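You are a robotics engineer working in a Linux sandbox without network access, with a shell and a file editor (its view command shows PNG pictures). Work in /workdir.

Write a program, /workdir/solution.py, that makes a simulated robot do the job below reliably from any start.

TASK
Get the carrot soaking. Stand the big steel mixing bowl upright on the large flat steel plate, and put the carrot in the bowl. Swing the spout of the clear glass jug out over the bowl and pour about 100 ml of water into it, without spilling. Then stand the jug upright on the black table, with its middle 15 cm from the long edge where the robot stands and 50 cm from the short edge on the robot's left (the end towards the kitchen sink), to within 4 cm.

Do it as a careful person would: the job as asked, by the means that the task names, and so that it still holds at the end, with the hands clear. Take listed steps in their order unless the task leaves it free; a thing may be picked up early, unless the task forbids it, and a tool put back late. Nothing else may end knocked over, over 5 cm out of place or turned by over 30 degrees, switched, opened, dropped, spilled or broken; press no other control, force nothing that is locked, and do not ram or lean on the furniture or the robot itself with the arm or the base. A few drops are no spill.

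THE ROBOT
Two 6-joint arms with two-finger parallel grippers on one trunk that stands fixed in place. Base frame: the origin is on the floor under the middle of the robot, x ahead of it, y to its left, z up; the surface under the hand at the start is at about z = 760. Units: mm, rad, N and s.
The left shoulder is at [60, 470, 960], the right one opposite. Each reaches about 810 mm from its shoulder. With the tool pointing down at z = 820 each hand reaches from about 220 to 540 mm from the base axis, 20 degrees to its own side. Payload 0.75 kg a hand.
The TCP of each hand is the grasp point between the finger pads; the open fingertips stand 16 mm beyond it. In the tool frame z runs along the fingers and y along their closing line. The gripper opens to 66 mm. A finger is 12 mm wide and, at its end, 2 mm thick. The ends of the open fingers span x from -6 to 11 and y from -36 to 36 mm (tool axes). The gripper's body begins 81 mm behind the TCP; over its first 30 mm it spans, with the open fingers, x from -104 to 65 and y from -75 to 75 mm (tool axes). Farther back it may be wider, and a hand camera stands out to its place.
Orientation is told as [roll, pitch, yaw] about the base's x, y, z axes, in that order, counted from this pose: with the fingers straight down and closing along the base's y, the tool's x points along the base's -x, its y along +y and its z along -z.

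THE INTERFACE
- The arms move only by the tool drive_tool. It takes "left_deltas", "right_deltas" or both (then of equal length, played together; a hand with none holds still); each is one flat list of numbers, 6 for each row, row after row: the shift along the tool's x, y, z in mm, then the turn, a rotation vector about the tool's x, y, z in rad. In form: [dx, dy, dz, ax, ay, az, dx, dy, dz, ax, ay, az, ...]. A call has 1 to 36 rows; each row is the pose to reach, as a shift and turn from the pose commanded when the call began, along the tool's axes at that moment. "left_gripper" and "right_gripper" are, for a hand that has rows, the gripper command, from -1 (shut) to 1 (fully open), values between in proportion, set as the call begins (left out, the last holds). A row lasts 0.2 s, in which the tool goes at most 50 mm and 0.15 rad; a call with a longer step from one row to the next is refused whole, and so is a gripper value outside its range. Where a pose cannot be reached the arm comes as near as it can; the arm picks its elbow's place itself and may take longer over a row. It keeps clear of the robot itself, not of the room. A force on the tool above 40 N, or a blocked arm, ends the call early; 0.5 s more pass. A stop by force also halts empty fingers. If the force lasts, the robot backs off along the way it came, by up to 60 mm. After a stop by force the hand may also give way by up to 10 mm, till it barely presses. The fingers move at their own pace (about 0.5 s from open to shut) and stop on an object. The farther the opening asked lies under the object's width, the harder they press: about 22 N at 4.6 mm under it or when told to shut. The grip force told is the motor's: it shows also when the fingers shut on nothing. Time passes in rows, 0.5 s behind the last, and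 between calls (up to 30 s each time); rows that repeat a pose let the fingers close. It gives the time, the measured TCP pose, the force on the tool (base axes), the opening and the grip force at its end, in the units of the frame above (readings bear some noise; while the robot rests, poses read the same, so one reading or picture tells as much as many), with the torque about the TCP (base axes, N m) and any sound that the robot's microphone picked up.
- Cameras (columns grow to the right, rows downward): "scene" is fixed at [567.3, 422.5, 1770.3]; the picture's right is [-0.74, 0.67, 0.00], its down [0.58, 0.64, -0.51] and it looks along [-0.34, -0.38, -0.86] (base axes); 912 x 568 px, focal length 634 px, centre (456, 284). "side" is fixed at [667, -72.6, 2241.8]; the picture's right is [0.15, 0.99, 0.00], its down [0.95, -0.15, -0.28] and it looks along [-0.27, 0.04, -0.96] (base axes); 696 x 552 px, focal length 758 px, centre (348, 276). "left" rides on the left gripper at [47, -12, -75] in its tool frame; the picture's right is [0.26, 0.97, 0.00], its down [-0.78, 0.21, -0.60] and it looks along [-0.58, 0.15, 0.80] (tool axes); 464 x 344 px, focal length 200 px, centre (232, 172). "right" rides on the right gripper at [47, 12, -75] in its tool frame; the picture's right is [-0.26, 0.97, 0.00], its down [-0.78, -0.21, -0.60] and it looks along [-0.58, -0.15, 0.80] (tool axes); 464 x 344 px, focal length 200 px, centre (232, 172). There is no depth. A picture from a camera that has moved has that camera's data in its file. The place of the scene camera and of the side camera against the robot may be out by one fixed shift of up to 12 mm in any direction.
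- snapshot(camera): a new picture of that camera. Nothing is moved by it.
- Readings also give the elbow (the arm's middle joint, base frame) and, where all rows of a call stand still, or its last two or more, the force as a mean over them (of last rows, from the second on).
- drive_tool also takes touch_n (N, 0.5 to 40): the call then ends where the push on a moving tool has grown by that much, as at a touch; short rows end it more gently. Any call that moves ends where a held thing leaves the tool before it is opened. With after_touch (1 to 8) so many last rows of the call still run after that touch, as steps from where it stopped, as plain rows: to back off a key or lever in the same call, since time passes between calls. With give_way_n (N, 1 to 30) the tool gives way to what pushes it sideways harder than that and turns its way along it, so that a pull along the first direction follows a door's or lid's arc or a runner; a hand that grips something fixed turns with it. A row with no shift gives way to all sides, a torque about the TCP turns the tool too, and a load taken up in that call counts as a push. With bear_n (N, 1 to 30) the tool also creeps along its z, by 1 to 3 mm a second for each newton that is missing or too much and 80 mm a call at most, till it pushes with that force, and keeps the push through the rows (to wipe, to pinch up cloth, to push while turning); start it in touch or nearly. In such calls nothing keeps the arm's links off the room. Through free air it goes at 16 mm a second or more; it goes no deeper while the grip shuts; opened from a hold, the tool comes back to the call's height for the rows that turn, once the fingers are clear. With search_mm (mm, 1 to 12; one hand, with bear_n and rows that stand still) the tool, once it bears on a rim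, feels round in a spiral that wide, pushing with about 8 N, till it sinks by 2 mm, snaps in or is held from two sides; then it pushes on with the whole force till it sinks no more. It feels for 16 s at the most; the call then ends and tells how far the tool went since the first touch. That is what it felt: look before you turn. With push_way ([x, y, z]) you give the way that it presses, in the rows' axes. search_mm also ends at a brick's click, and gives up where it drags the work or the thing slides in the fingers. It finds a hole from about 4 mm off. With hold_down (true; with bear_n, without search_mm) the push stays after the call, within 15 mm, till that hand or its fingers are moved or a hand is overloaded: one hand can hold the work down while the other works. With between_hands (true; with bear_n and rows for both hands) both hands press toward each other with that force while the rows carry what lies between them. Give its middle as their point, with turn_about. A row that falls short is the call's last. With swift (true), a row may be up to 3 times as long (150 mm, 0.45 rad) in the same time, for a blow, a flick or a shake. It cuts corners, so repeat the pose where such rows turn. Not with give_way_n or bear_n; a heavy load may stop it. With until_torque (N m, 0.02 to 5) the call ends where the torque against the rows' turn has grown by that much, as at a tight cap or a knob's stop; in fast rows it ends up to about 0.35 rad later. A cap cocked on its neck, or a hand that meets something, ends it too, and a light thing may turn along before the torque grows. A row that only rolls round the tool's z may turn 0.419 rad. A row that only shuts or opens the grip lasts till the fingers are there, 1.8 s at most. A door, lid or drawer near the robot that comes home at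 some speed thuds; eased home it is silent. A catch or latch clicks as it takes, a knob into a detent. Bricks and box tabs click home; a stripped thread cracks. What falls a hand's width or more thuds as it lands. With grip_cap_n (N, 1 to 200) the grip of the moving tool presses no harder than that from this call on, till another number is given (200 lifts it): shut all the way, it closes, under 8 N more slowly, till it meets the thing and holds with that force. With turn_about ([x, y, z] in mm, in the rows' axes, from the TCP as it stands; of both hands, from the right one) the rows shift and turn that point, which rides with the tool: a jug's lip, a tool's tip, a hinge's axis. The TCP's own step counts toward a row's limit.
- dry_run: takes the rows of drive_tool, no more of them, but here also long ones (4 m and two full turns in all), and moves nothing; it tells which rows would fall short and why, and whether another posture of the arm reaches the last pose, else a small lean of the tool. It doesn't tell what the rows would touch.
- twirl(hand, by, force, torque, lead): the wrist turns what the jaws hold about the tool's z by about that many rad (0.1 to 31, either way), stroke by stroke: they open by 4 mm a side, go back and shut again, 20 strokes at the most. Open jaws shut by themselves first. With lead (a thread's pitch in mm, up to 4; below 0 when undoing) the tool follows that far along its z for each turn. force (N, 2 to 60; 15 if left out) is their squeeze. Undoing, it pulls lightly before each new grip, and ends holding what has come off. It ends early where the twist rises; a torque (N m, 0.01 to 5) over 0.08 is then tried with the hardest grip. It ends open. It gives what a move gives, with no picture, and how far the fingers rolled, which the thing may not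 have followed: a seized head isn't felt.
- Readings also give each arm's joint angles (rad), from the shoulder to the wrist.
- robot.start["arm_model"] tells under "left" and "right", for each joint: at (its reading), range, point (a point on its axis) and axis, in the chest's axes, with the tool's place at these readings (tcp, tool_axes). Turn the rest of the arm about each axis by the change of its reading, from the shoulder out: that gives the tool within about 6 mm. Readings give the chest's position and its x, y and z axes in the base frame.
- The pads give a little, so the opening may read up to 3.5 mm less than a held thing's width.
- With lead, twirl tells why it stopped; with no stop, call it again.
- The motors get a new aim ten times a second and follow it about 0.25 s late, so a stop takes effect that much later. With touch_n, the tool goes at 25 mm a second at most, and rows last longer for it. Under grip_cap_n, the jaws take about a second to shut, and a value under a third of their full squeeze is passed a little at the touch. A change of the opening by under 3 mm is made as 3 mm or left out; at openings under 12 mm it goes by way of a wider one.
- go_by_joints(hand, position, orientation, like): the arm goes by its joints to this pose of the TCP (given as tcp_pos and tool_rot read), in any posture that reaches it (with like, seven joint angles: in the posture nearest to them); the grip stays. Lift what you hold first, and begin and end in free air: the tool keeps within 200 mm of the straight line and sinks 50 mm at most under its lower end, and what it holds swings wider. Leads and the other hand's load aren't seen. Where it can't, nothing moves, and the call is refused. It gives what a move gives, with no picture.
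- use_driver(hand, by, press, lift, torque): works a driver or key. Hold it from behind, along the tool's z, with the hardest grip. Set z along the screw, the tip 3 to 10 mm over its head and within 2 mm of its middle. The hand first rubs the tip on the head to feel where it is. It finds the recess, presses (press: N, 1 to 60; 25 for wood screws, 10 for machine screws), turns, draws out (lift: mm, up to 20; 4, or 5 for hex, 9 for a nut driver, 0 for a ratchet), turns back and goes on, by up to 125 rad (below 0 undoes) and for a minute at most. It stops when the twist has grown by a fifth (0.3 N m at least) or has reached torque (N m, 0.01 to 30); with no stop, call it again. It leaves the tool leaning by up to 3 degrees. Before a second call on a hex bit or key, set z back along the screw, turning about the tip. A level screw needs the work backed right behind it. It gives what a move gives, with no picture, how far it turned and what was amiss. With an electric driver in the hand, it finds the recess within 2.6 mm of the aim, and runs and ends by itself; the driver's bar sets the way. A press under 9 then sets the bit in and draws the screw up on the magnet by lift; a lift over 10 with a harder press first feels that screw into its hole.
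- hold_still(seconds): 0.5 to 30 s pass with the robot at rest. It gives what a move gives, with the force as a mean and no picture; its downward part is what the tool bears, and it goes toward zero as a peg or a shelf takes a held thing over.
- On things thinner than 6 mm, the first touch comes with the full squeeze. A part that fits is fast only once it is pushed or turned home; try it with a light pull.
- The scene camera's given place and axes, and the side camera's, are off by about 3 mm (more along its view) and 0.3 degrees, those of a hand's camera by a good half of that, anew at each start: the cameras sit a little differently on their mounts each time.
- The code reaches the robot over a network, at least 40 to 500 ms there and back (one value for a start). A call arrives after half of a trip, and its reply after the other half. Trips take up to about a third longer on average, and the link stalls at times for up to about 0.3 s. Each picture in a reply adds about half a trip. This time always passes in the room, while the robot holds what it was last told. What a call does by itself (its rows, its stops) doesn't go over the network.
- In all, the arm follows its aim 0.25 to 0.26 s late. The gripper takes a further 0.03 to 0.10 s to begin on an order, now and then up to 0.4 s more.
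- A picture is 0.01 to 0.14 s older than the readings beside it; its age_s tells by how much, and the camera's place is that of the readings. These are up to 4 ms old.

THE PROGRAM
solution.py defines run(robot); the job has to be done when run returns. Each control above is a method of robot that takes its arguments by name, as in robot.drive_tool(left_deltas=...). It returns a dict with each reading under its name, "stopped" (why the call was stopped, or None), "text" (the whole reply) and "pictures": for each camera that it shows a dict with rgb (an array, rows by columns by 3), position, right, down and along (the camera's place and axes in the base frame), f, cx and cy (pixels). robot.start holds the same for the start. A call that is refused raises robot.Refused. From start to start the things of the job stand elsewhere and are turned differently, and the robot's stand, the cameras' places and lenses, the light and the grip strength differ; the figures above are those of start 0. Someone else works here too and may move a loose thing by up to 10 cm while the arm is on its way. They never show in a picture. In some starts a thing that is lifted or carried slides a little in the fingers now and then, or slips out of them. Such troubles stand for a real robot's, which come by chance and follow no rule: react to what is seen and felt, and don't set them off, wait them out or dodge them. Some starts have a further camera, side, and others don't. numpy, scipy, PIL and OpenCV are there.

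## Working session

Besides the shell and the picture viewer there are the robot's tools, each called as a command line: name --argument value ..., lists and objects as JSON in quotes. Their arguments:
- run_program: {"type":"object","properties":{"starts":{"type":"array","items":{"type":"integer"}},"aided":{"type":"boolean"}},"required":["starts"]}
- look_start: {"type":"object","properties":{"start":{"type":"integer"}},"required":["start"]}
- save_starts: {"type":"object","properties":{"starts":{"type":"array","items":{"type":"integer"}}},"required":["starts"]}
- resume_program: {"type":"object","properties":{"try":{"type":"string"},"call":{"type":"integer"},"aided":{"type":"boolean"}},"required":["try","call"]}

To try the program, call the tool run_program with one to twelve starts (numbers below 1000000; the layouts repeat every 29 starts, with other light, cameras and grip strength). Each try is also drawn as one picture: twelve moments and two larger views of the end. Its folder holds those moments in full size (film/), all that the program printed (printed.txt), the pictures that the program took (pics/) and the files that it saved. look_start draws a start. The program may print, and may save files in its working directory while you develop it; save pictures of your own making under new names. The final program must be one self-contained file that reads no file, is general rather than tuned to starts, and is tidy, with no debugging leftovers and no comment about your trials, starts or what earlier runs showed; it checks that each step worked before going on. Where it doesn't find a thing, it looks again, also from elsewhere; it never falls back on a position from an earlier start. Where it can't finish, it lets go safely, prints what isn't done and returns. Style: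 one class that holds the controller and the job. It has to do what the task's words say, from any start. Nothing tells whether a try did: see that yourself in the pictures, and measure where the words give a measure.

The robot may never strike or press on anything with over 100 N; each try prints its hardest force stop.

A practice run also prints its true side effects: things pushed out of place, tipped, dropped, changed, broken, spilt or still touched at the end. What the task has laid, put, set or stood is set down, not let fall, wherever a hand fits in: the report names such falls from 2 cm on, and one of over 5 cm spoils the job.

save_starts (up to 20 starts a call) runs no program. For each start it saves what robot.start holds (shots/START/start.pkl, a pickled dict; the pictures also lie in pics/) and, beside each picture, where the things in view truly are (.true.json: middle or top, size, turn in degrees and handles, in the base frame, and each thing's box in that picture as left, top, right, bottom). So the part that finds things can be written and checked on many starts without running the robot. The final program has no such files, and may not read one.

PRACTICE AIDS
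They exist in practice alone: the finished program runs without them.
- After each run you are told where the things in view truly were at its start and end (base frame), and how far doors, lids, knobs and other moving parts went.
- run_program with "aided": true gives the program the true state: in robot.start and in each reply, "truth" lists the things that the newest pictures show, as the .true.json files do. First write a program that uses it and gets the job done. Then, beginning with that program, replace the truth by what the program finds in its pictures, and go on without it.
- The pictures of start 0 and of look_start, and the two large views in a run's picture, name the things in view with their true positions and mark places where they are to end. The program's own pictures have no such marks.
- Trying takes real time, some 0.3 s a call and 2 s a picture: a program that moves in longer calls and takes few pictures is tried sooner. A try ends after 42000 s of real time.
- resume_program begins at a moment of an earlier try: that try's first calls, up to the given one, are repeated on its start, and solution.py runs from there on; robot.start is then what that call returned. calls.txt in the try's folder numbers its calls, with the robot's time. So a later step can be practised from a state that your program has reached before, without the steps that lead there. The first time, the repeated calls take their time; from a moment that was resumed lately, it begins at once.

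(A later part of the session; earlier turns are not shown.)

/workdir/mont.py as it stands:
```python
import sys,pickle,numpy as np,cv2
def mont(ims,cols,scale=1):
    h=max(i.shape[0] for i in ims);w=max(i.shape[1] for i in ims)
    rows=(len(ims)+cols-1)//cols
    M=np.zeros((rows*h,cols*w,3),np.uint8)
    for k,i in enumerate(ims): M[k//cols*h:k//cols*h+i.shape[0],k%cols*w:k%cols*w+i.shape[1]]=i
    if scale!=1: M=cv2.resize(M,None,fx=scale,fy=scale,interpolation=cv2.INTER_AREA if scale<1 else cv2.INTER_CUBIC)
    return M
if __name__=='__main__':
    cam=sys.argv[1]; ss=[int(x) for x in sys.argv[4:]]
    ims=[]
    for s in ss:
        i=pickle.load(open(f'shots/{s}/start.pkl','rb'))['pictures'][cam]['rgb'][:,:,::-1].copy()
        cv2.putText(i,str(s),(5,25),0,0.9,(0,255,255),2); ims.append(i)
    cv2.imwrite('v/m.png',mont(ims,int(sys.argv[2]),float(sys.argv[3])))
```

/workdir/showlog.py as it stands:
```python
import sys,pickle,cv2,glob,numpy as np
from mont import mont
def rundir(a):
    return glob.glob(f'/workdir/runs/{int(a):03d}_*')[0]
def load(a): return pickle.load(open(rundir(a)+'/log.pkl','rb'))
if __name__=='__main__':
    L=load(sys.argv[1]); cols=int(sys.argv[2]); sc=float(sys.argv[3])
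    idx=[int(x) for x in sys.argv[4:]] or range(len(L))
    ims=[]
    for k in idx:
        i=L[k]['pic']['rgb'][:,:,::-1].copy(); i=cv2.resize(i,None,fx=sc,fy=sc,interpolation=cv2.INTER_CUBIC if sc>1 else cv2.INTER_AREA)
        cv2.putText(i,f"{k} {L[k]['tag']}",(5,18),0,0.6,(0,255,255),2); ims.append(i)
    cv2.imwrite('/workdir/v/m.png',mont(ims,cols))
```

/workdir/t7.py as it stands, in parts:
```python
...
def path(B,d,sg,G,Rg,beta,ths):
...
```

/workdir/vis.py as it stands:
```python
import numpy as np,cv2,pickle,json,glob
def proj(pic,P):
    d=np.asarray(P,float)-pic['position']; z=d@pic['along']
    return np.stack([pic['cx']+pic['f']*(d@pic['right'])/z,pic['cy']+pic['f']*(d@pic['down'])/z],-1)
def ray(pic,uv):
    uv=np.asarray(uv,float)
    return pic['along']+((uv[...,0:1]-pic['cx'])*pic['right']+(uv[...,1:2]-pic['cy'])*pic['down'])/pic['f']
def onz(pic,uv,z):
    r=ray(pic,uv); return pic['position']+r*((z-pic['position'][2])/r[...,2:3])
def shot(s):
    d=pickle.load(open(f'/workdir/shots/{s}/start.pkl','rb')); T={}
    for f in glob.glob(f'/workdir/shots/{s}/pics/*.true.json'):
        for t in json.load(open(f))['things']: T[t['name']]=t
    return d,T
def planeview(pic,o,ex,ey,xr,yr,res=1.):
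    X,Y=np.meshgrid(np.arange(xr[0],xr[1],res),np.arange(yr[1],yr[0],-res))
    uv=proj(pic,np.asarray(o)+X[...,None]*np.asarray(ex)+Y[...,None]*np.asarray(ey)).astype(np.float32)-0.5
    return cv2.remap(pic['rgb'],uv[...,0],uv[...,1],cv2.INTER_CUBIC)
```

```bash
cd /workdir && python3 -c "
from showlog import *
L=load(12)
print([(k,l['cam'][0],l['tag']) for k,l in enumerate(L)])
ims=[]
for l in L:
    if l['cam']=='scene':
        i=l['pic']['rgb'][230:500,240:540,::-1].copy(); i=cv2.resize(i,None,fx=1.6,fy=1.6,interpolation=cv2.INTER_CUBIC); cv2.putText(i,l['tag'],(5,18),0,0.6,(0,255,255),2); ims.append(i)
cv2.imwrite('v/m.png',mont(ims,4))
ims=[]
for l in L:
    if l['cam']=='right' and not l['tag'].endswith('b') and int(l['tag'])%4==0 or l['cam']=='left' and l['tag'].isdigit():
        i=l['pic']['rgb'][:,:,::-1].copy(); cv2.putText(i,l['tag'],(5,18),0,0.6,(0,255,255),2); ims.append(i)
cv2.imwrite('v/m2.png',mont(ims[1:],4))
"
```

```text
[(0, 'l', 'look'), (1, 'l', 'pre'), (2, 'l', 'at'), (3, 'l', 'shut'), (4, 'l', 'up'), (5, 'r', '65'), (6, 's', '65'), (7, 'l', '65'), (8, 'r', '70'), (9, 'r', '70b'), (10, 'r', '72'), (11, 'r', '72b'), (12, 's', '72'), (13, 'l', '72'), (14, 'r', '74'), (15, 'r', '74b'), (16, 'r', '76'), (17, 'r', '76b'), (18, 's', '76'), (19, 'l', '76'), (20, 'r', '78'), (21, 'r', '78b'), (22, 'r', '80'), (23, 'r', '80b'), (24, 's', '80'), (25, 'l', '80'), (26, 'r', '82'), (27, 'r', '82b'), (28, 'r', '84'), (29, 'r', '84b'), (30, 's', '84'), (31, 'l', '84'), (32, 'r', '86'), (33, 'r', '86b'), (34, 'r', '88'), (35, 'r', '88b'), (36, 's', '88'), (37, 'l', '88'), (38, 'r', '90'), (39, 'r', '90b'), (40, 'r', '92'), (41, 'r', '92b'), (42, 's', '92'), (43, 'l', '92'), (44, 'r', '94'), (45, 'r', '94b'), (46, 'r', '96'), (47, 'r', '96b'), (48, 's', '96'),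 (49, 'l', '96'), (50, 'r', '98'), (51, 'r', '98b')]
```

View /workdir/v/m.png

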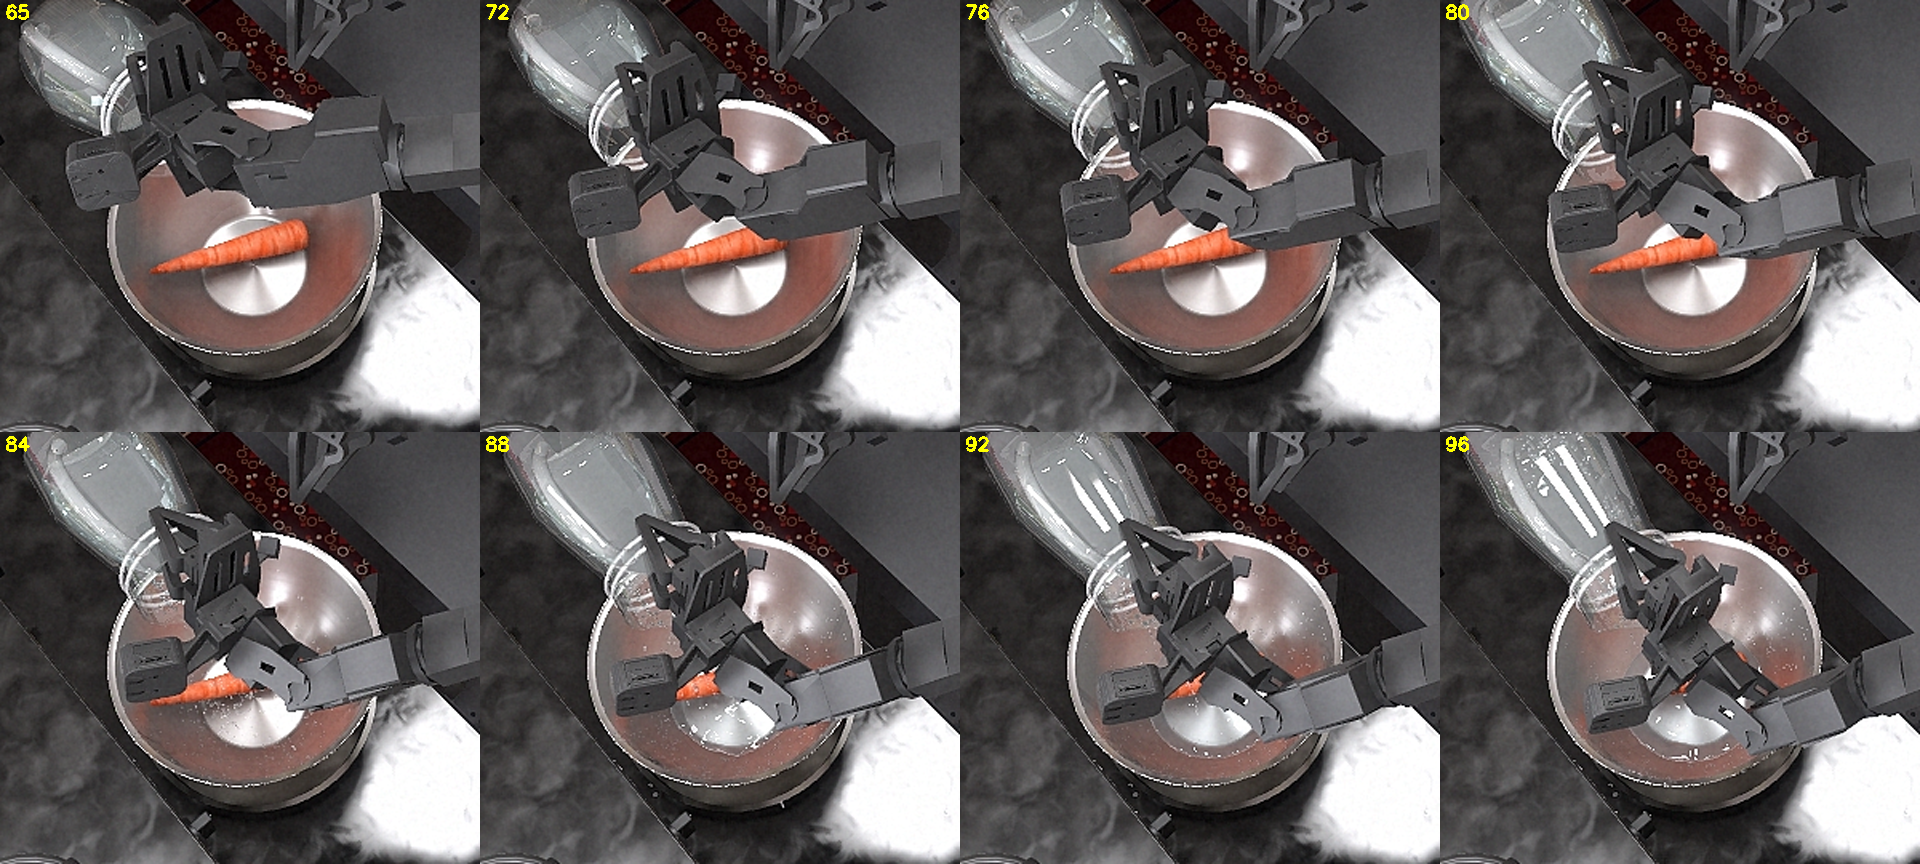

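View /workdir/v/m2.png

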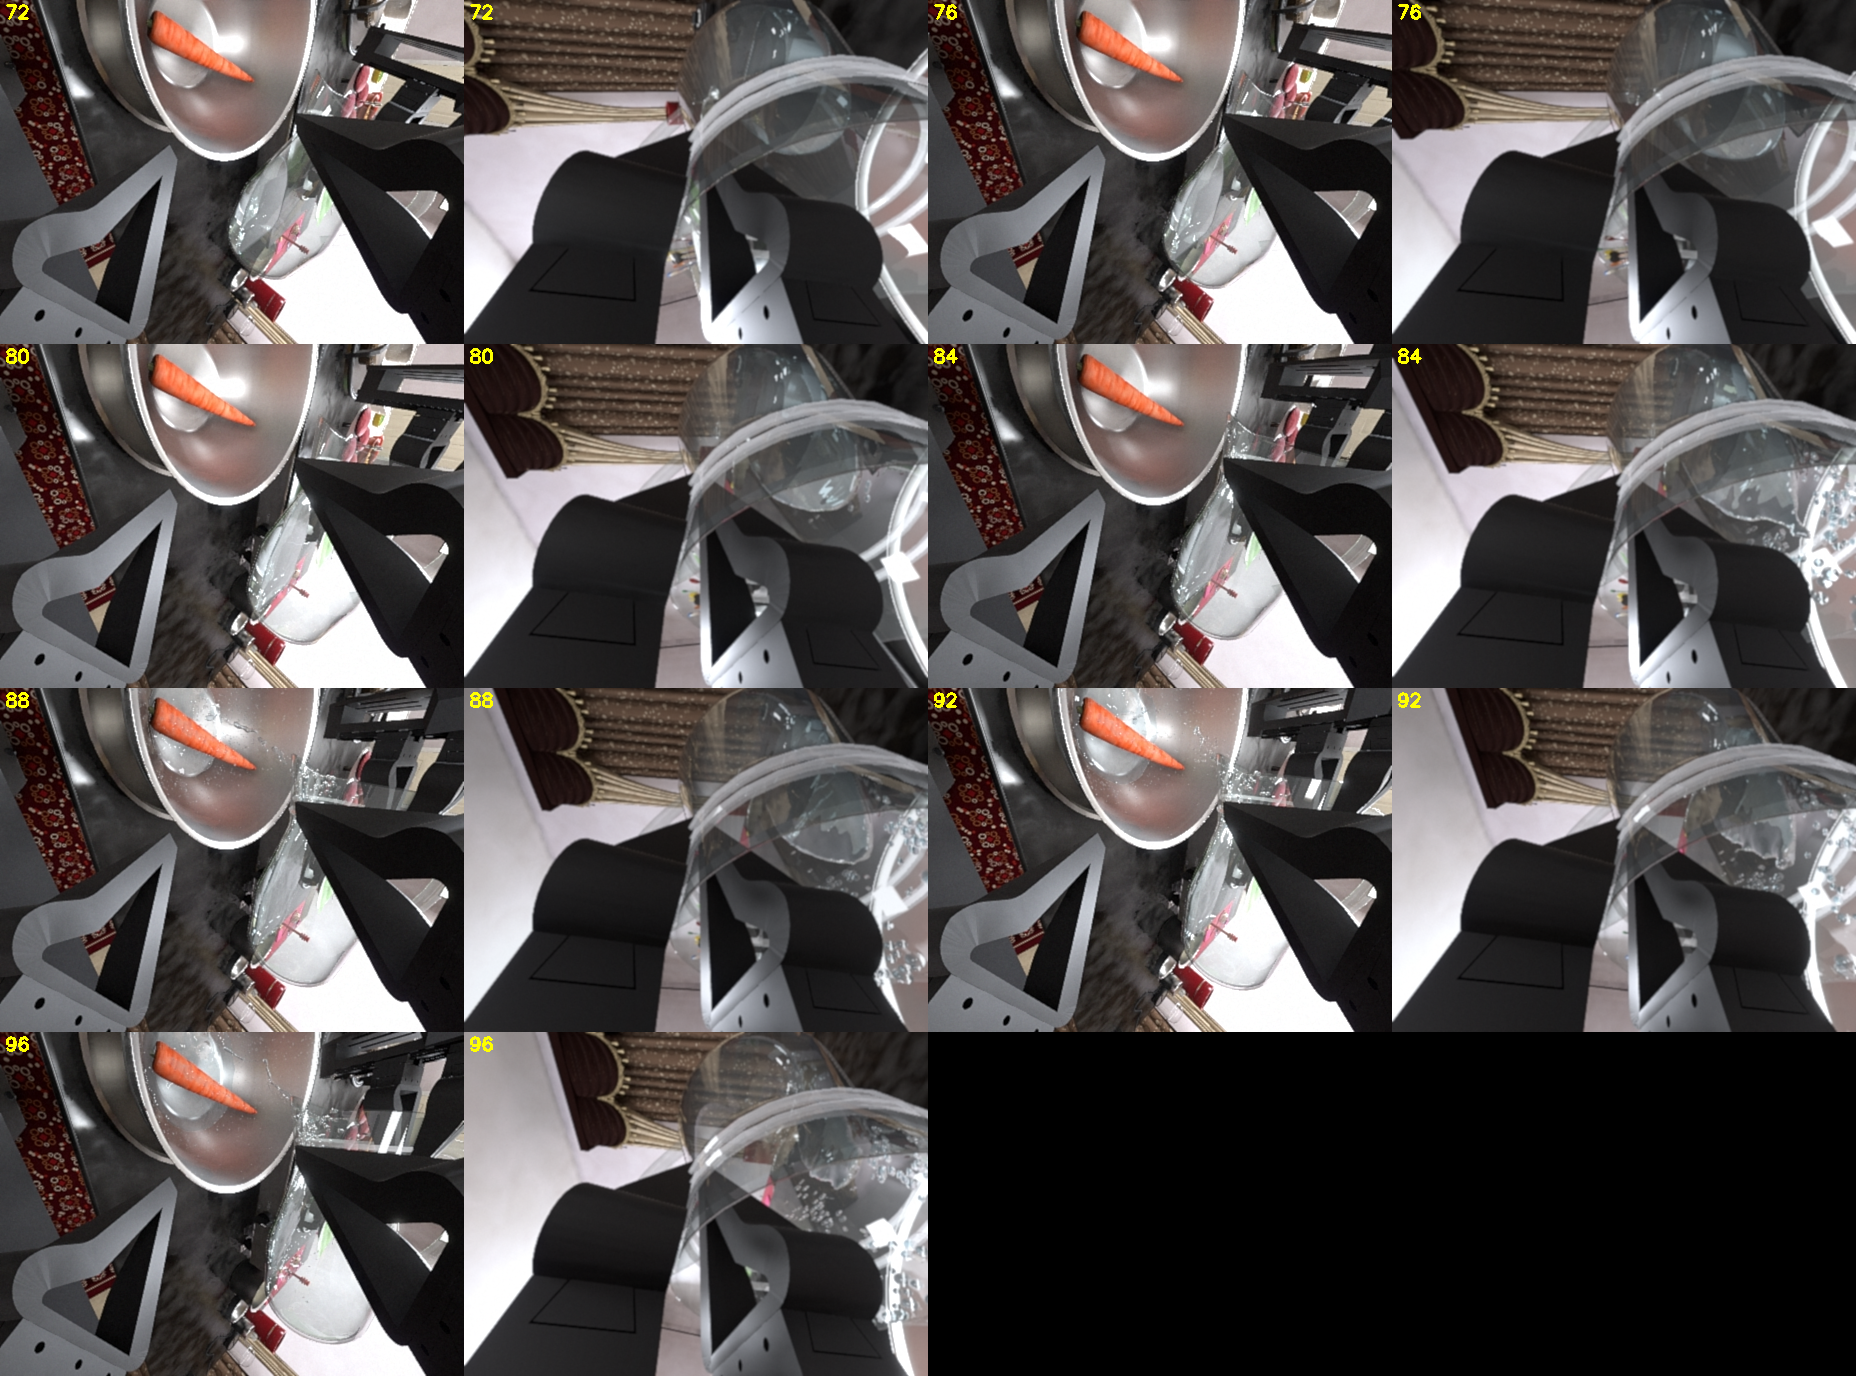

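```bash
cd /workdir && python3 -c "
from showlog import *
L=load(12)
ims=[];ref=None
for l in L:
    if l['cam']=='right' and l['tag'].endswith('b') and int(l['tag'][:-1])>=80:
        i=l['pic']['rgb'][0:170,130:340,::-1].copy()
        if ref is None: ref=i.astype(float)
        d=np.clip(128+4*(i-ref*np.median(i[110:140,60:130])/np.median(ref[110:140,60:130])),0,255).astype(np.uint8)
        for j in (i,d):
            j=cv2.resize(j,None,fx=2.2,fy=2.2,interpolation=cv2.INTER_CUBIC); cv2.putText(j,l['tag'],(5,18),0,0.6,(0,255,255),2); ims.append(j)
cv2.imwrite('v/m2.png',mont(ims[4:],4))
"; tail -n 30 runs/012_start0/calls.txt | cut -c1-200; ls runs/012_start0 runs/012_start0/film
```

```text
102 161.3 s drive_tool
103 161.5 s snapshot
104 165.2 s hold_still
105 165.5 s snapshot
106 165.8 s snapshot
107 166.0 s snapshot
108 167.6 s drive_tool
109 167.8 s snapshot
110 171.6 s hold_still
111 171.7 s snapshot
112 173.1 s drive_tool
113 173.2 s snapshot
114 177.0 s hold_still
115 177.2 s snapshot
116 177.4 s snapshot
117 177.7 s snapshot
118 179.4 s drive_tool
119 179.6 s snapshot
120 183.4 s hold_still
121 183.6 s snapshot
122 185.1 s drive_tool
123 185.3 s snapshot
124 189.1 s hold_still
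125 189.2 s snapshot
126 189.5 s snapshot
127 189.8 s snapshot
128 191.3 s drive_tool
129 191.5 s snapshot
130 195.2 s hold_still
131 195.4 s snapshot
runs/012_start0:
calls.txt
film
film.png
log.pkl
pics
printed.txt
solution.py

runs/012_start0/film:
00_63s.png
01_76s.png
02_100s.png
03_111s.png
04_118s.png
05_130s.png
06_138s.png
07_153s.png
08_165s.png
09_177s.png
10_189s.png
11_196s.png
```

View /workdir/v/m2.png

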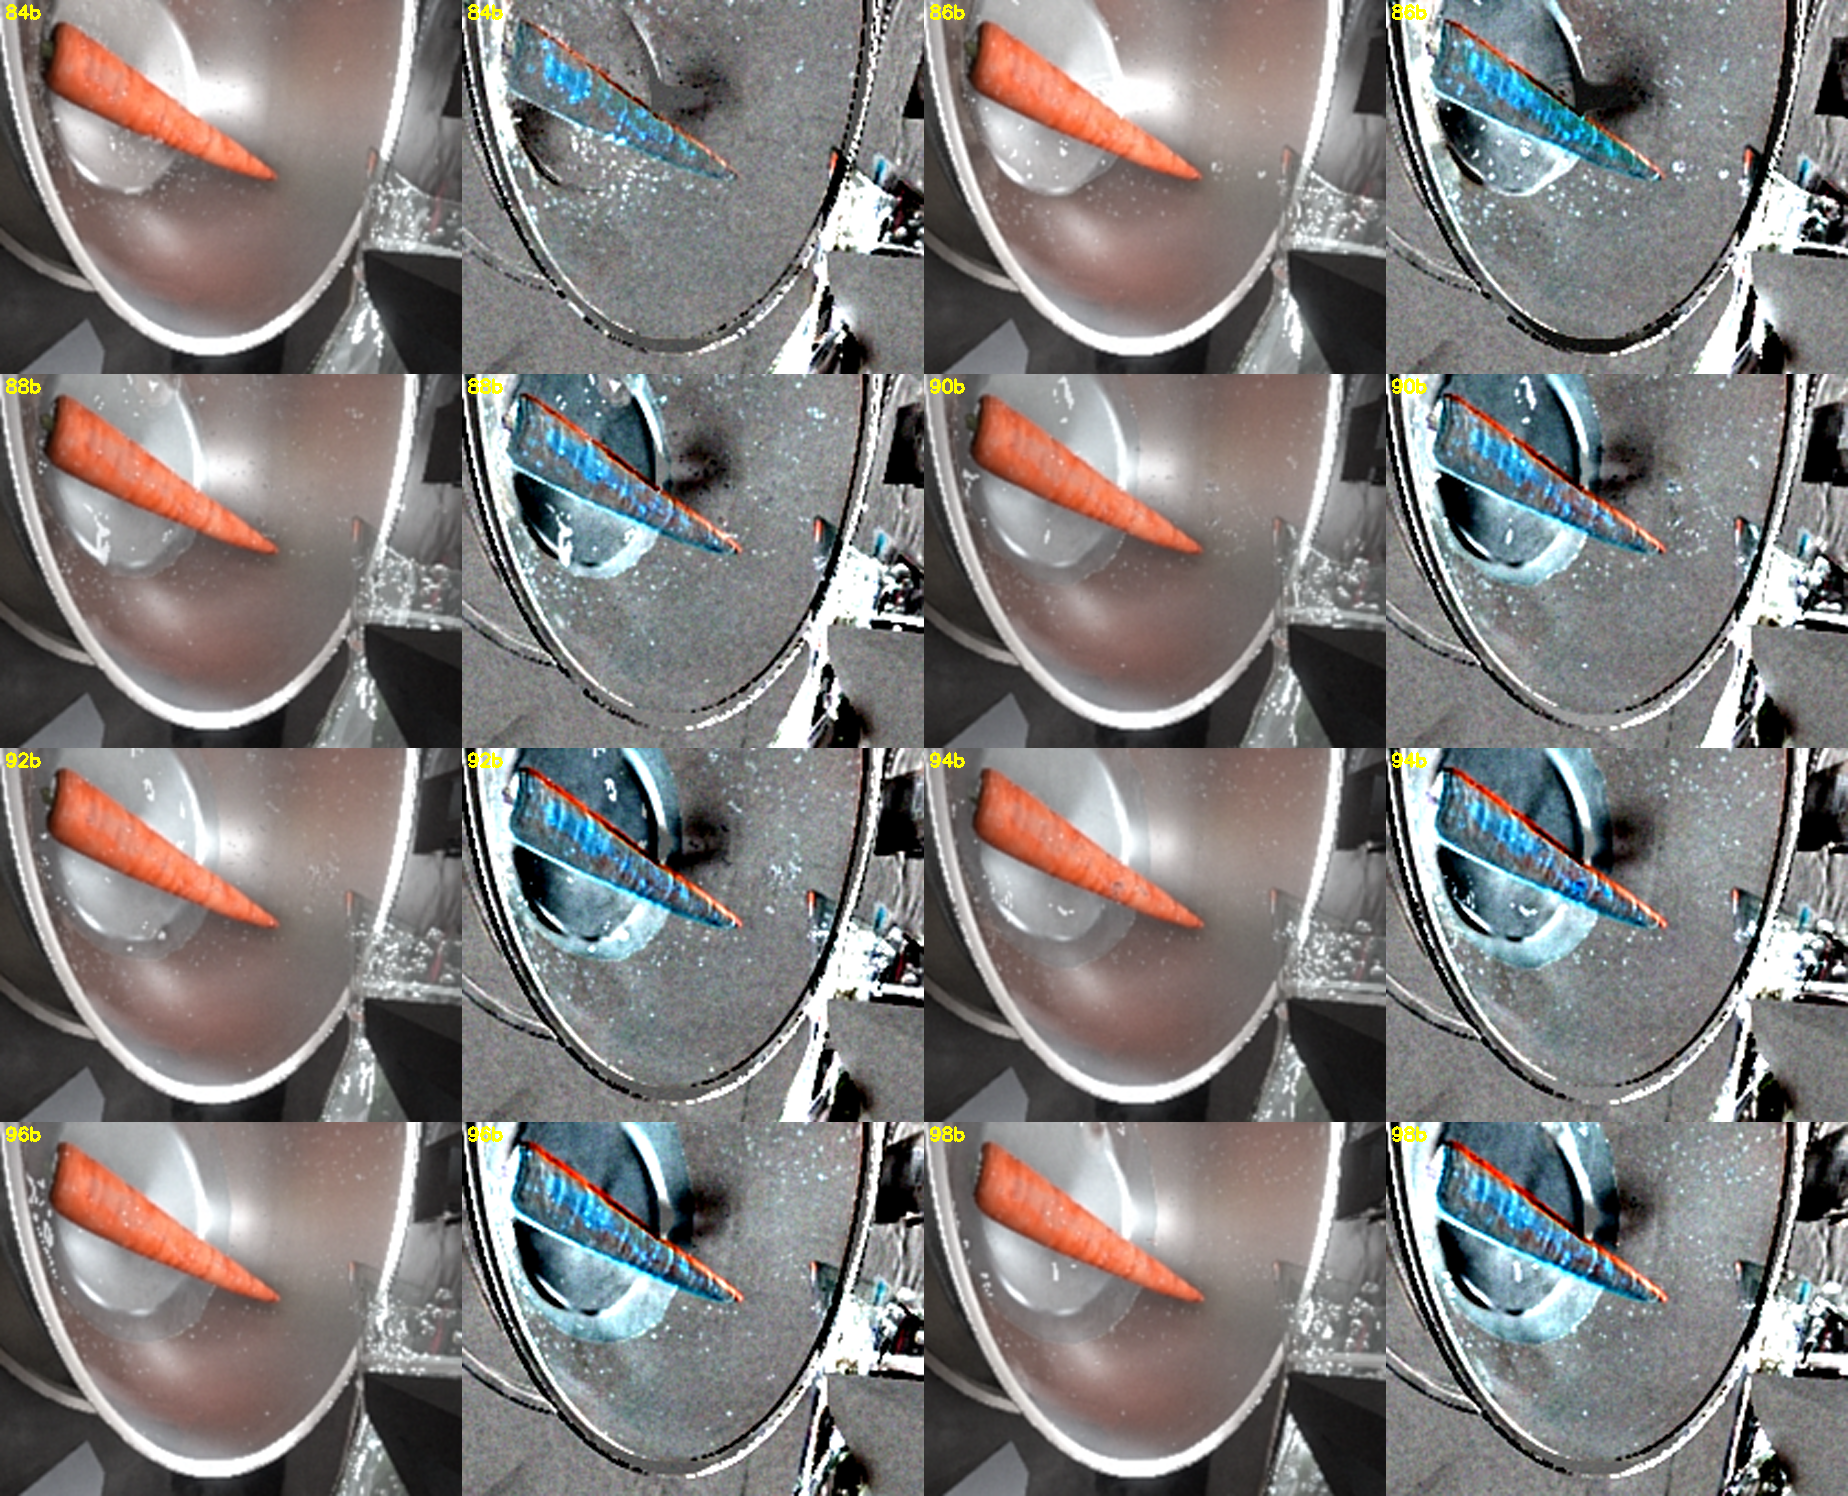

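```bash
cd /workdir && ls runs/012_start0/pics | head -12; ls runs/012_start0/pics | wc -l; cat runs/012_start0/pics/$(ls runs/012_start0/pics | grep -v true | grep json | tail -1); echo; ls runs/007_start8/pics | head -8; du -sh runs; df -h /workdir | tail -1; python3 -c "
from vis import *
from mont import mont
ims=[]
for h in ('left','right'):
    S=np.array([shot(s)[0]['pictures'][h]['rgb'].astype(np.float32).mean(2) for s in range(40)])
    m=np.clip(S.std(0)*4,0,255).astype(np.uint8); m=cv2.cvtColor(cv2.resize(m,None,fx=2,fy=2),cv2.COLOR_GRAY2BGR)
    for x in range(0,464,50): cv2.line(m,(2*x,0),(2*x,688),(0,160,0),1)
    for y in range(0,344,50): cv2.line(m,(0,2*y),(928,2*y),(0,160,0),1)
    ims.append(m)
    print([(p['f'],p['cx'],p['cy'],p['rgb'].shape) for p in [shot(s)[0]['pictures'][h] for s in range(0,40,8)]])
cv2.imwrite('v/m.png',mont(ims,2))
d,T=shot(0); print(onz(d['pictures']['scene'],[602,170],833))
"
```

```text
054_left.json
054_left.png
056_left.json
056_left.png
058_left.json
058_left.png
061_left.json
061_left.png
063_left.json
063_left.png
071_right.json
071_right.png
104
{"position": [169.9, 64.4, 1037.9], "right": [0.6938, 0.0064, 0.7202], "down": [-0.3275, -0.8878, 0.3234], "along": [0.6414, -0.4602, -0.6138], "f": 199.7, "cx": 232.0, "cy": 172.0, "age_s": 0.055}
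000_left.json
000_left.png
000_right.json
000_right.png
000_scene.json
000_scene.png
000_side.json
000_side.png
335M	runs
/dev/vda        252G  2.0G   80G   3% /
[(199.7, 232.0, 172.0, (344, 464, 3)), (199.7, 232.0, 172.0, (344, 464, 3)), (199.7, 232.0, 172.0, (344, 464, 3)), (199.7, 232.0, 172.0, (344, 464, 3)), (199.7, 232.0, 172.0, (344, 464, 3))]
[(199.7, 232.0, 172.0, (344, 464, 3)), (199.7, 232.0, 172.0, (344, 464, 3)), (199.7, 232.0, 172.0, (344, 464, 3)), (199.7, 232.0, 172.0, (344, 464, 3)), (199.7, 232.0, 172.0, (344, 464, 3))]
[-190.23319462    8.5850895   833.        ]
```

View /workdir/v/m.png

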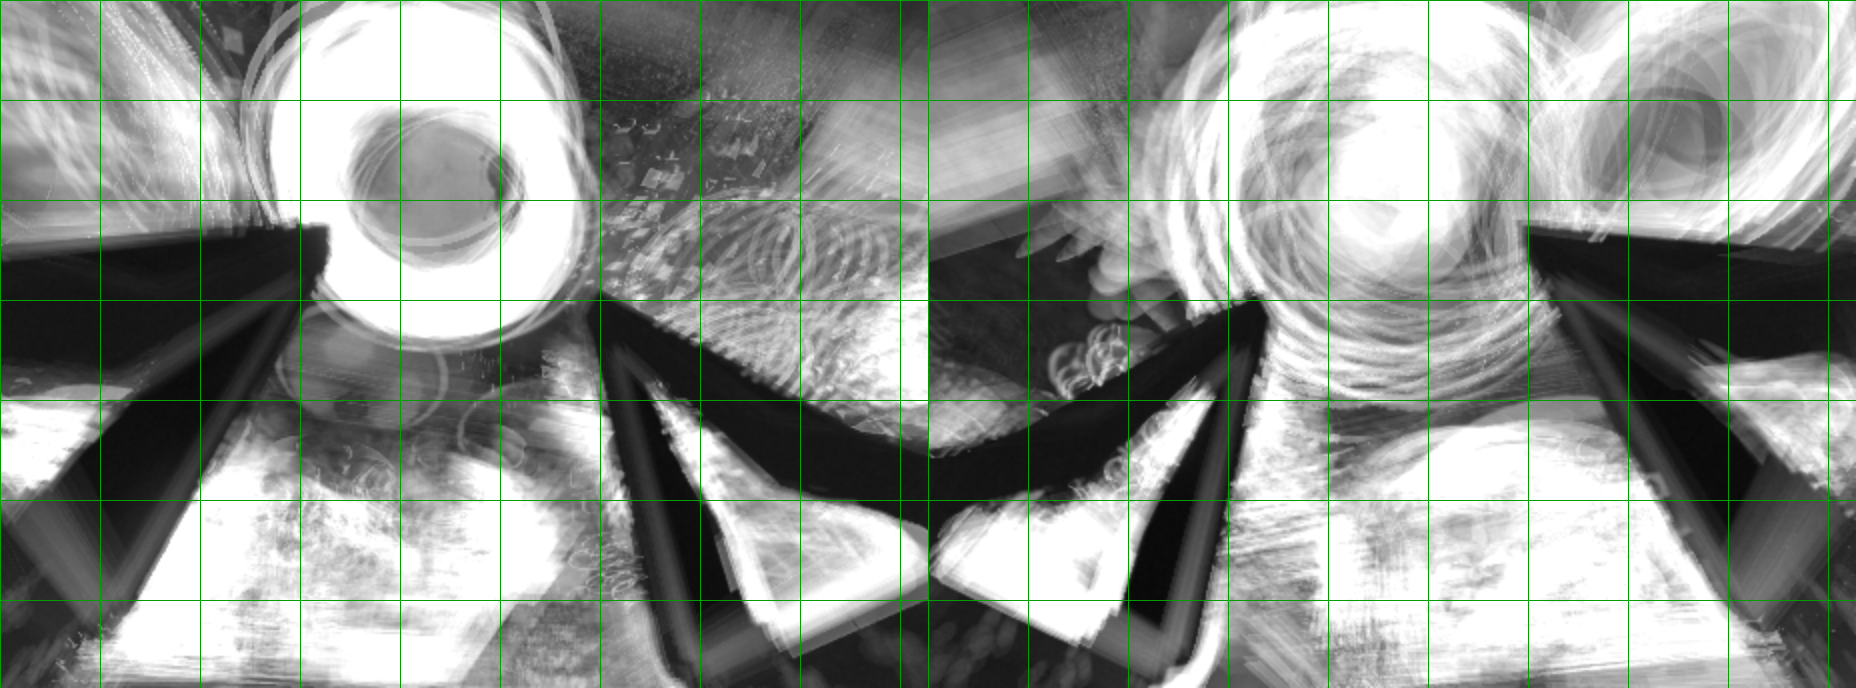

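```bash
cd /workdir && python3 -c "
from vis import *
from mont import mont
ims=[]
for s in (1,3,6,10,13,19,22,27):
  for h in ('left','right'):
    i=shot(s)[0]['pictures'][h]['rgb'][:230,:,::-1].copy(); cv2.putText(i,str(s),(5,18),0,0.6,(0,255,255),2); ims.append(i)
cv2.imwrite('v/m.png',mont(ims,4))
for s in (1,3,6,10,13,19,22,27): d=shot(s)[0]; print(d['left_tcp_pos'],d['right_tcp_pos'])
"
```

```text
[283.3, 63.4, 1089.7] [312.8, -166.0, 1091.4]
[283.0, 67.7, 1090.2] [266.4, -116.1, 1091.0]
[267.7, 113.5, 1090.8] [272.3, -99.8, 1091.0]
[276.9, 87.3, 1090.8] [347.2, -233.5, 1091.2]
[303.1, 184.7, 1092.1] [269.9, -106.5, 1091.4]
[287.5, 40.3, 1089.6] [311.1, -280.3, 1151.9]
[272.8, 99.8, 1090.5] [300.7, -187.2, 1091.1]
[280.2, 76.4, 1089.8] [298.0, -191.8, 1132.0]
```

View /workdir/v/m.png

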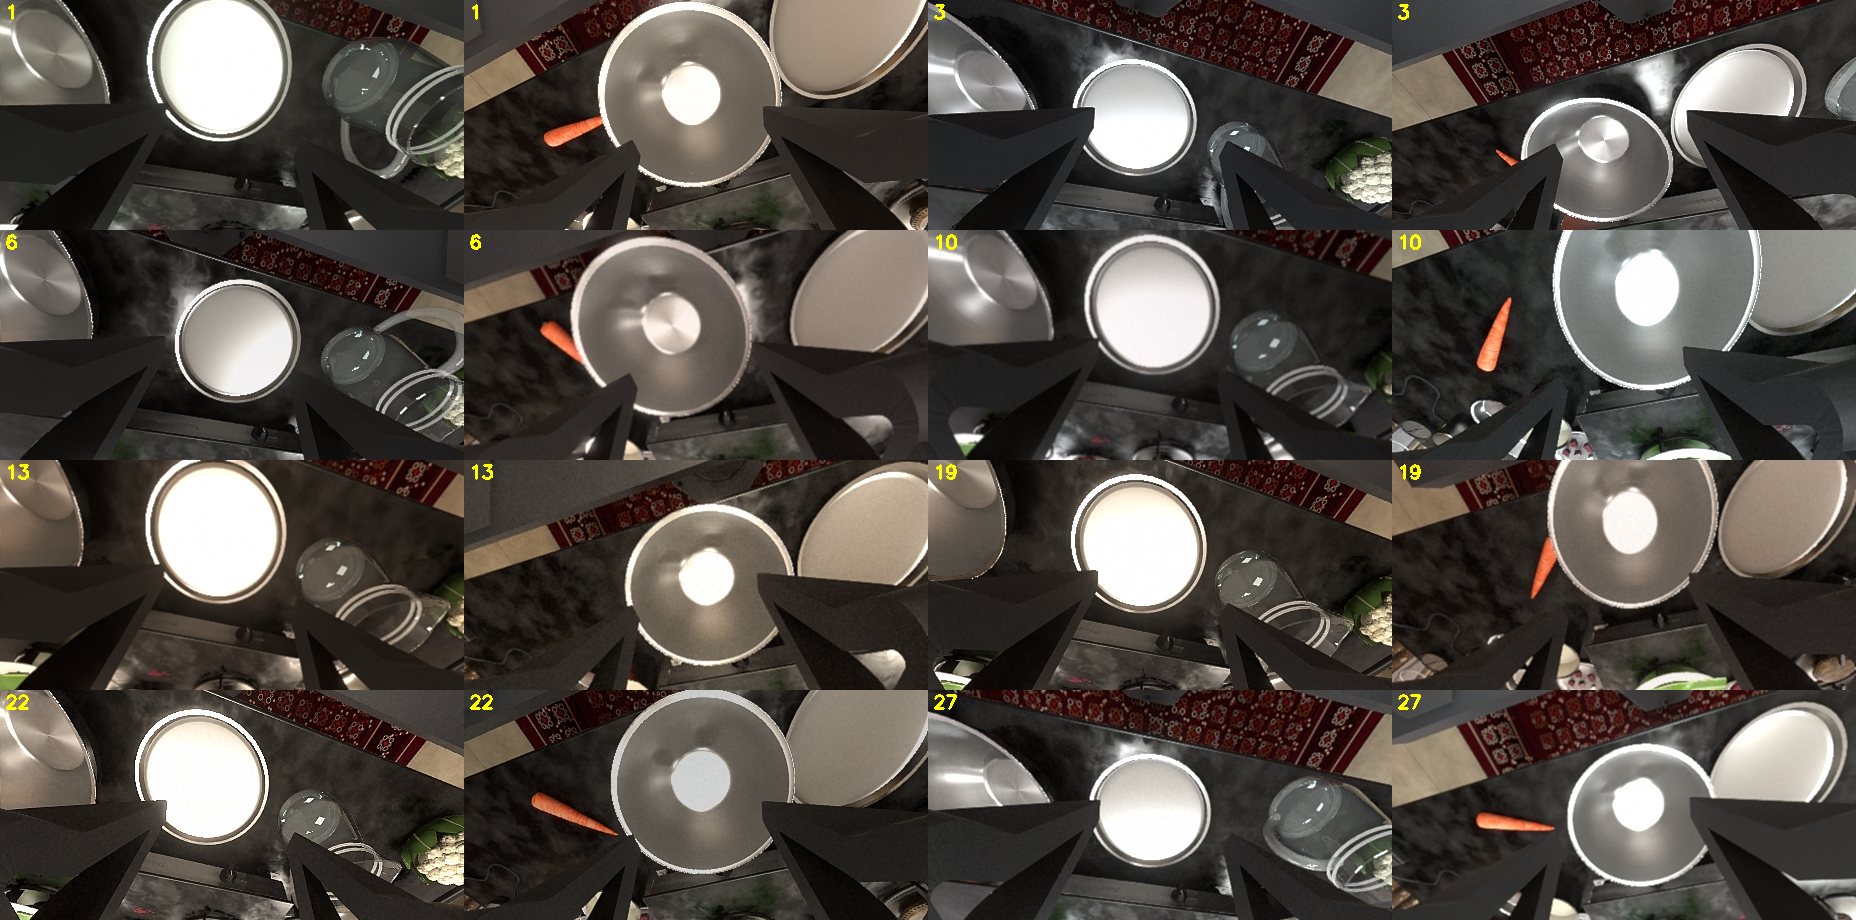

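```bash
cd /workdir && mkdir -p src && cat > src/1_head.py <<'E'
"""Get the carrot soaking: bowl on the plate, carrot in the bowl, 100 ml of water, jug to its place.

Lengths are in mm and angles in rad. The arms' readings are a few degrees off, so each thing is
measured with a hand camera right before the hand acts on it, and the result is looked at afterwards.
"""
from types import SimpleNamespace as Record

import cv2
import numpy as np
from scipy.interpolate import CubicSpline
from scipy.ndimage import gaussian_filter1d, map_coordinates
from scipy.spatial.transform import Rotation

# ---------------------------------------------------------------- geometry

X, Y, Z = np.eye(3)
FLAT = np.array([1.0, 1.0, 0.0])
DOWN = np.diag([-1.0, 1.0, -1.0])
DEG = np.pi / 180


def unit(v):
    return np.asarray(v, float) / np.linalg.norm(v)


def heading(angle):
    return np.array([np.cos(angle), np.sin(angle), 0.0])


def bearing(v):
    return np.arctan2(v[1], v[0])


def apart(a, b):
    """Distance between two points as seen from above."""
    return float(np.hypot(a[0] - b[0], a[1] - b[1]))


def at_height(point, z):
    return np.array([point[0], point[1], z], float)


def turn(vector):
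    return Rotation.from_rotvec(vector).as_matrix()


def turn_vector(matrix):
    return Rotation.from_matrix(matrix).as_rotvec()


def angle_between(a, b):
    return float(np.arccos(np.clip(unit(a) @ unit(b), -1, 1)))


def frame(z, x):
    """Axes (as columns) with z as given and x as near as can be to the given one."""
    z = unit(z)
    x = unit(x - z * (x @ z))
    return np.column_stack([x, np.cross(z, x), z])


def circle(radius, z=0.0, count=72):
    """Points of a level circle and the tangents there."""
    a = np.arange(count) * 2 * np.pi / count
    return np.c_[radius * np.cos(a), radius * np.sin(a), np.full(count, z)], np.c_[-np.sin(a), np.cos(a), 0 * a]


E
cat > src/3_vision.py <<'E'
# ---------------------------------------------------------------- pictures

def prepare(picture, fingers=()):
    """A picture with its camera's data, a grey copy and the pixels that no finger covers."""
    rgb = picture["rgb"].astype(np.float32)
    free = np.zeros(rgb.shape[:2], np.uint8)
    free[3:-3, 3:-3] = 1
    for outline in fingers:
        cv2.fillPoly(free, [np.int32(outline)], 0)
    axes = np.array([picture[k] for k in ("right", "down", "along")], float)
    return Record(rgb=rgb, grey=cv2.GaussianBlur(rgb.mean(2), (0, 0), 0.6), free=free, axes=axes,
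                  eye=np.array(picture["position"], float), f=picture["f"],
                  centre=np.array([picture["cx"], picture["cy"]]) - 0.5)


def project(view, points):
    """Pixels and depths of points."""
    local = (points - view.eye) @ view.axes.T
    depth = np.maximum(local[..., 2], 1.0)
    return view.centre + view.f * local[..., :2] / depth[..., None], depth


def cast(view, pixels, z):
    """Where the rays through pixels meet the level plane at height z."""
    xy = (np.asarray(pixels, float) - view.centre) / view.f
    rays = xy @ view.axes[:2] + view.axes[2]
    return view.eye + rays * (z - view.eye[2]) / np.minimum(rays[..., 2:], -1e-3)


def sample(image, pixels, order=1, mode="nearest"):
    return map_coordinates(image, [pixels[..., 1], pixels[..., 0]], order=order, mode=mode)


def in_sight(view, pixels):
    return sample(view.free, pixels, 0, "constant") > 0


def trace(view, points, tangents):
    """Pixels of a curve, its normals in the picture (outward for a circle seen from above) and depths."""
    pixels, depth = project(view, points)
    along = project(view, points + 0.1 * tangents)[0] - pixels
    along /= np.linalg.norm(along, axis=-1, keepdims=True) + 1e-9
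    return pixels, np.stack([-along[..., 1], along[..., 0]], -1), depth


def contrast(view, pixels, normals, half_width, blur=1.0):
    """How much pixels look like the outer edge of a bright thing (half_width None) or like a bright band."""
    def fall(offset, span):
        inner = sample(view.grey, pixels + normals * (offset - span))
        outer = sample(view.grey, pixels + normals * (offset + span))
        return (inner - outer) / (0.5 * (inner + outer) + 25)

    if half_width is None:
        return fall(0.0, blur)
    span = np.maximum(0.5 * half_width, blur)
    half_width = np.maximum(half_width, span)
    one, other = fall(half_width, span), fall(-half_width, -span)
    return 0.25 * (one + other) + 0.5 * np.minimum(one, other)


def fit_outline(view, shape, position, rot, reach=5.0, tilt_prior=3 * DEG, shift_prior=25.0, hidden=None):
    """Moves a shape's outline onto the picture: three shifts and two tilts.

    Gives the pose, the share of the outline that is in sight and the share of that which fits.
    """
    change = np.zeros(5)
    stiffness = np.diag(0.5 / np.array([shift_prior] * 3 + [tilt_prior] * 2)) ** 2
    for span in (reach, 0.7 * reach, 0.5 * reach, 2.0, 2.0, 2.0):
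        axes = turn([*change[3:], 0.0]) @ rot
        arms = shape.points @ axes.T
        points = position + change[:3] + arms
        pixels, normals, depth = trace(view, points, shape.tangents @ axes.T)
        seen = in_sight(view, pixels)
        if hidden is not None:
            seen &= ~hidden(points)
        scale = view.f / depth
        offsets = np.linspace(-1, 1, 33) * span * np.maximum(scale, 1.0)[:, None]
        half = None if shape.half_width is None else (shape.half_width * scale)[:, None, None]
        response = contrast(view, pixels[:, None] + normals[:, None] * offsets[..., None], normals[:, None], half)
        best = np.argmax(response * (1 - 0.3 * np.linspace(-1, 1, 33) ** 2), axis=1)
        rows = np.arange(len(best))
        miss, strength = offsets[rows, best], np.clip(response[rows, best] / 0.25, 0, 1) * seen
        slope = (normals @ view.axes[:2] - np.outer((normals * (pixels - view.centre)).sum(1) / view.f, view.axes[2]))
        slope *= scale[:, None]
        jacobian = np.c_[slope, np.cross(arms, slope)[:, :2]]
        step, tolerance = np.zeros(5), np.maximum(0.6 * scale, 0.7)
        for softness in (8, 3, 1.5, 1):
            weight = 0.25 * strength / (1 + ((miss - jacobian @ step) / (softness * tolerance)) ** 2)
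            step = np.linalg.solve(jacobian.T @ (weight[:, None] * jacobian) + stiffness,
                                   jacobian.T @ (weight * miss) - stiffness @ change)
        change += step
    fits = (np.abs(miss - jacobian @ step) < 1.5 * tolerance) & (strength > 0.3)
    return Record(position=position + change[:3], rot=turn([*change[3:], 0.0]) @ rot,
                  seen=seen.mean(), fit=fits.sum() / max(seen.sum(), 1))


def search_outline(view, shape, near=None, within=0.0, hidden=None):
    """Looks for an upright thing all over the table, or around a place. Gives the best fit or None."""
    low, high = (TABLE_AREA if near is None else (near[:2] - within, near[:2] + within))
    pitch = np.clip(2.2 * (view.eye[2] - shape.height) / view.f, 2.5, 6.0)
    height = shape.height if near is None else near[2]
    grid = np.stack(np.meshgrid(np.arange(low[0], high[0], pitch), np.arange(low[1], high[1], pitch),
                                height + np.array([-9.0, 3.0, 15.0])), -1).reshape(-1, 3)
    pixels = project(view, grid)[0]
    grid = grid[np.all(np.abs(pixels - view.centre) < view.centre + 50, axis=1)]
    if not len(grid):
        return None
    points, tangents = shape.points[::3], shape.tangents[::3]
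    scores = []
    for part in np.array_split(grid, 1 + len(grid) // 4000):
        pixels, normals, depth = trace(view, part[:, None] + points, tangents)
        seen = in_sight(view, pixels)
        if hidden is not None:
            seen &= ~hidden(part[:, None] + points)
        half = None if shape.half_width is None else shape.half_width * view.f / depth
        response = np.tanh(contrast(view, pixels, normals, half, 1.8) / 0.3)
        scores.append((response * seen).sum(1) / (seen.sum(1) + 0.4 * len(points)))
    scores, fits = np.concatenate(scores), []
    for _ in range(4):
        place = grid[np.argmax(scores)]
        scores[np.linalg.norm(grid - place, axis=1) < 12] = -1
        fits.append(fit_outline(view, shape, place, np.eye(3), hidden=hidden))
    fits = [f for f in fits if abs(f.position[2] - height) < 32 and f.rot[2, 2] > np.cos(9 * DEG)]
    return max(fits, key=lambda f: f.fit * f.seen / (f.seen + 0.3), default=None)


E
cat > src/2_things.py <<'E'
# ---------------------------------------------------------------- the things

TABLE = 760.0
TABLE_AREA = (np.array([190.0, -720.0]), np.array([560.0, 640.0]))


def outline(rings, height, half_width=None):
    points, tangents = zip(*(circle(radius, z, 120 // len(rings)) for radius, z in rings))
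    return Record(points=np.vstack(points), tangents=np.vstack(tangents), height=height, half_width=half_width)


# Each thing is placed by the middle of the outline that shows best: a steel rim or the jug's two white rings.
PLATE = outline([(124.0, 0.0)], TABLE + 23)
BOWL = outline([(129.0, 0.0)], TABLE + 123)
JUG = outline([(47.7, -5.4), (47.8, 5.4)], TABLE + 192, half_width=2.0)

FINGERS = [[(0, 124), (170, 107), (171, 136), (72, 305), (20, 344), (0, 344)],
           [(288, 136), (304, 137), (410, 203), (464, 220), (464, 344), (328, 344), (316, 300)]]


E
cat > build.sh <<'E'
cat src/[0-9]_*.py > core.py
E
sh build.sh; cat > dv.py <<'E'
from core import *
import core,pickle,json,glob,time
from vis import shot
from mont import mont
def view_of(pic,cam):
    f=[] if cam not in('left','right') else [np.array(o)*[1 if cam=='left' else -1,1]+[0 if cam=='left' else 463,0] for o in FINGERS]
    return prepare(pic,f)
def paint(v,sets,sc=2,crop=None):
    im=cv2.resize(np.clip(v.rgb,0,255).astype(np.uint8)[:,:,::-1].copy(),None,fx=sc,fy=sc,interpolation=cv2.INTER_CUBIC)
    for P,col in sets:
        uv,d=project(v,P)
        for (u,w),k in zip(uv,d):
            if k>5 and abs(u)<3000 and abs(w)<3000: cv2.circle(im,(int(((u+0.5)*sc-0.5)*16),int(((w+0.5)*sc-0.5)*16)),16,col,-1,cv2.LINE_AA,4)
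    return im
def pts(shape,f): return f.position+shape.points@f.rot.T
def T_(T,n): return [v for k,v in T.items() if n in k][0]
def rundir(a,s=None): return sorted(glob.glob(f'/workdir/runs/{int(a):03d}_start{"*" if s is None else s}'))[0]
def loadpic(path):
    p=json.load(open(path[:-4]+'.json')); p['rgb']=cv2.imread(path)[:,:,::-1].copy(); return view_of(p,path[:-4].split('_')[-1])
def label(im,t): cv2.putText(im,str(t),(5,18),0,0.6,(0,255,255),2); return im
np.set_printoptions(suppress=True,precision=1,linewidth=200)
E
cat > t8.py <<'E'
from dv import *
for s in range(0,40,2):
    d,T=shot(s); o=''
    for cam,shape,n in (('left',PLATE,'steel plate'),('right',BOWL,'mixing'),('left',JUG,'jug'),('left',BOWL,'mixing'),('right',PLATE,'steel plate')):
        v=view_of(d['pictures'][cam],cam); t0=time.time(); f=search_outline(v,shape); t=T_(T,n); c=at_height(t['centre'],shape.height)
        if n=='jug': c+=26.4*heading(t['yaw']*DEG)
        o+=' | %s '%n[:3]+('None' if f is None else '%4.0f %4.0f %3.0f t%.0f s%.2f f%.2f'%(*(f.position-c),angle_between(f.rot[:,2],Z)/DEG,f.seen,f.fit))
    print(s,o,'%.1f'%(time.time()-t0))
E
python3 t8.py
```

```text
Traceback (most recent call last):
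  File "/workdir/t8.py", line 5, in <module>
    v=view_of(d['pictures'][cam],cam); t0=time.time(); f=search_outline(v,shape); t=T_(T,n); c=at_height(t['centre'],shape.height)
                                                         ~~~~~~~~~~~~~~^^^^^^^^^
  File "/workdir/core.py", line 203, in search_outline
    response = np.tanh(contrast(view, pixels, normals, half, 1.8) / 0.3)
                       ~~~~~~~~^^^^^^^^^^^^^^^^^^^^^^^^^^^^^^^^^^
  File "/workdir/core.py", line 144, in contrast
    one, other = fall(half_width, span), fall(-half_width, -span)
                 ~~~~^^^^^^^^^^^^^^^^^^
  File "/workdir/core.py", line 136, in fall
    inner = sample(view.grey, pixels + normals * (offset - span))
                                       ~~~~~~~~^~~~~~~~~~~~~~~~~
ValueError: operands could not be broadcast together with shapes (3967,40,2) (3967,40) 
```

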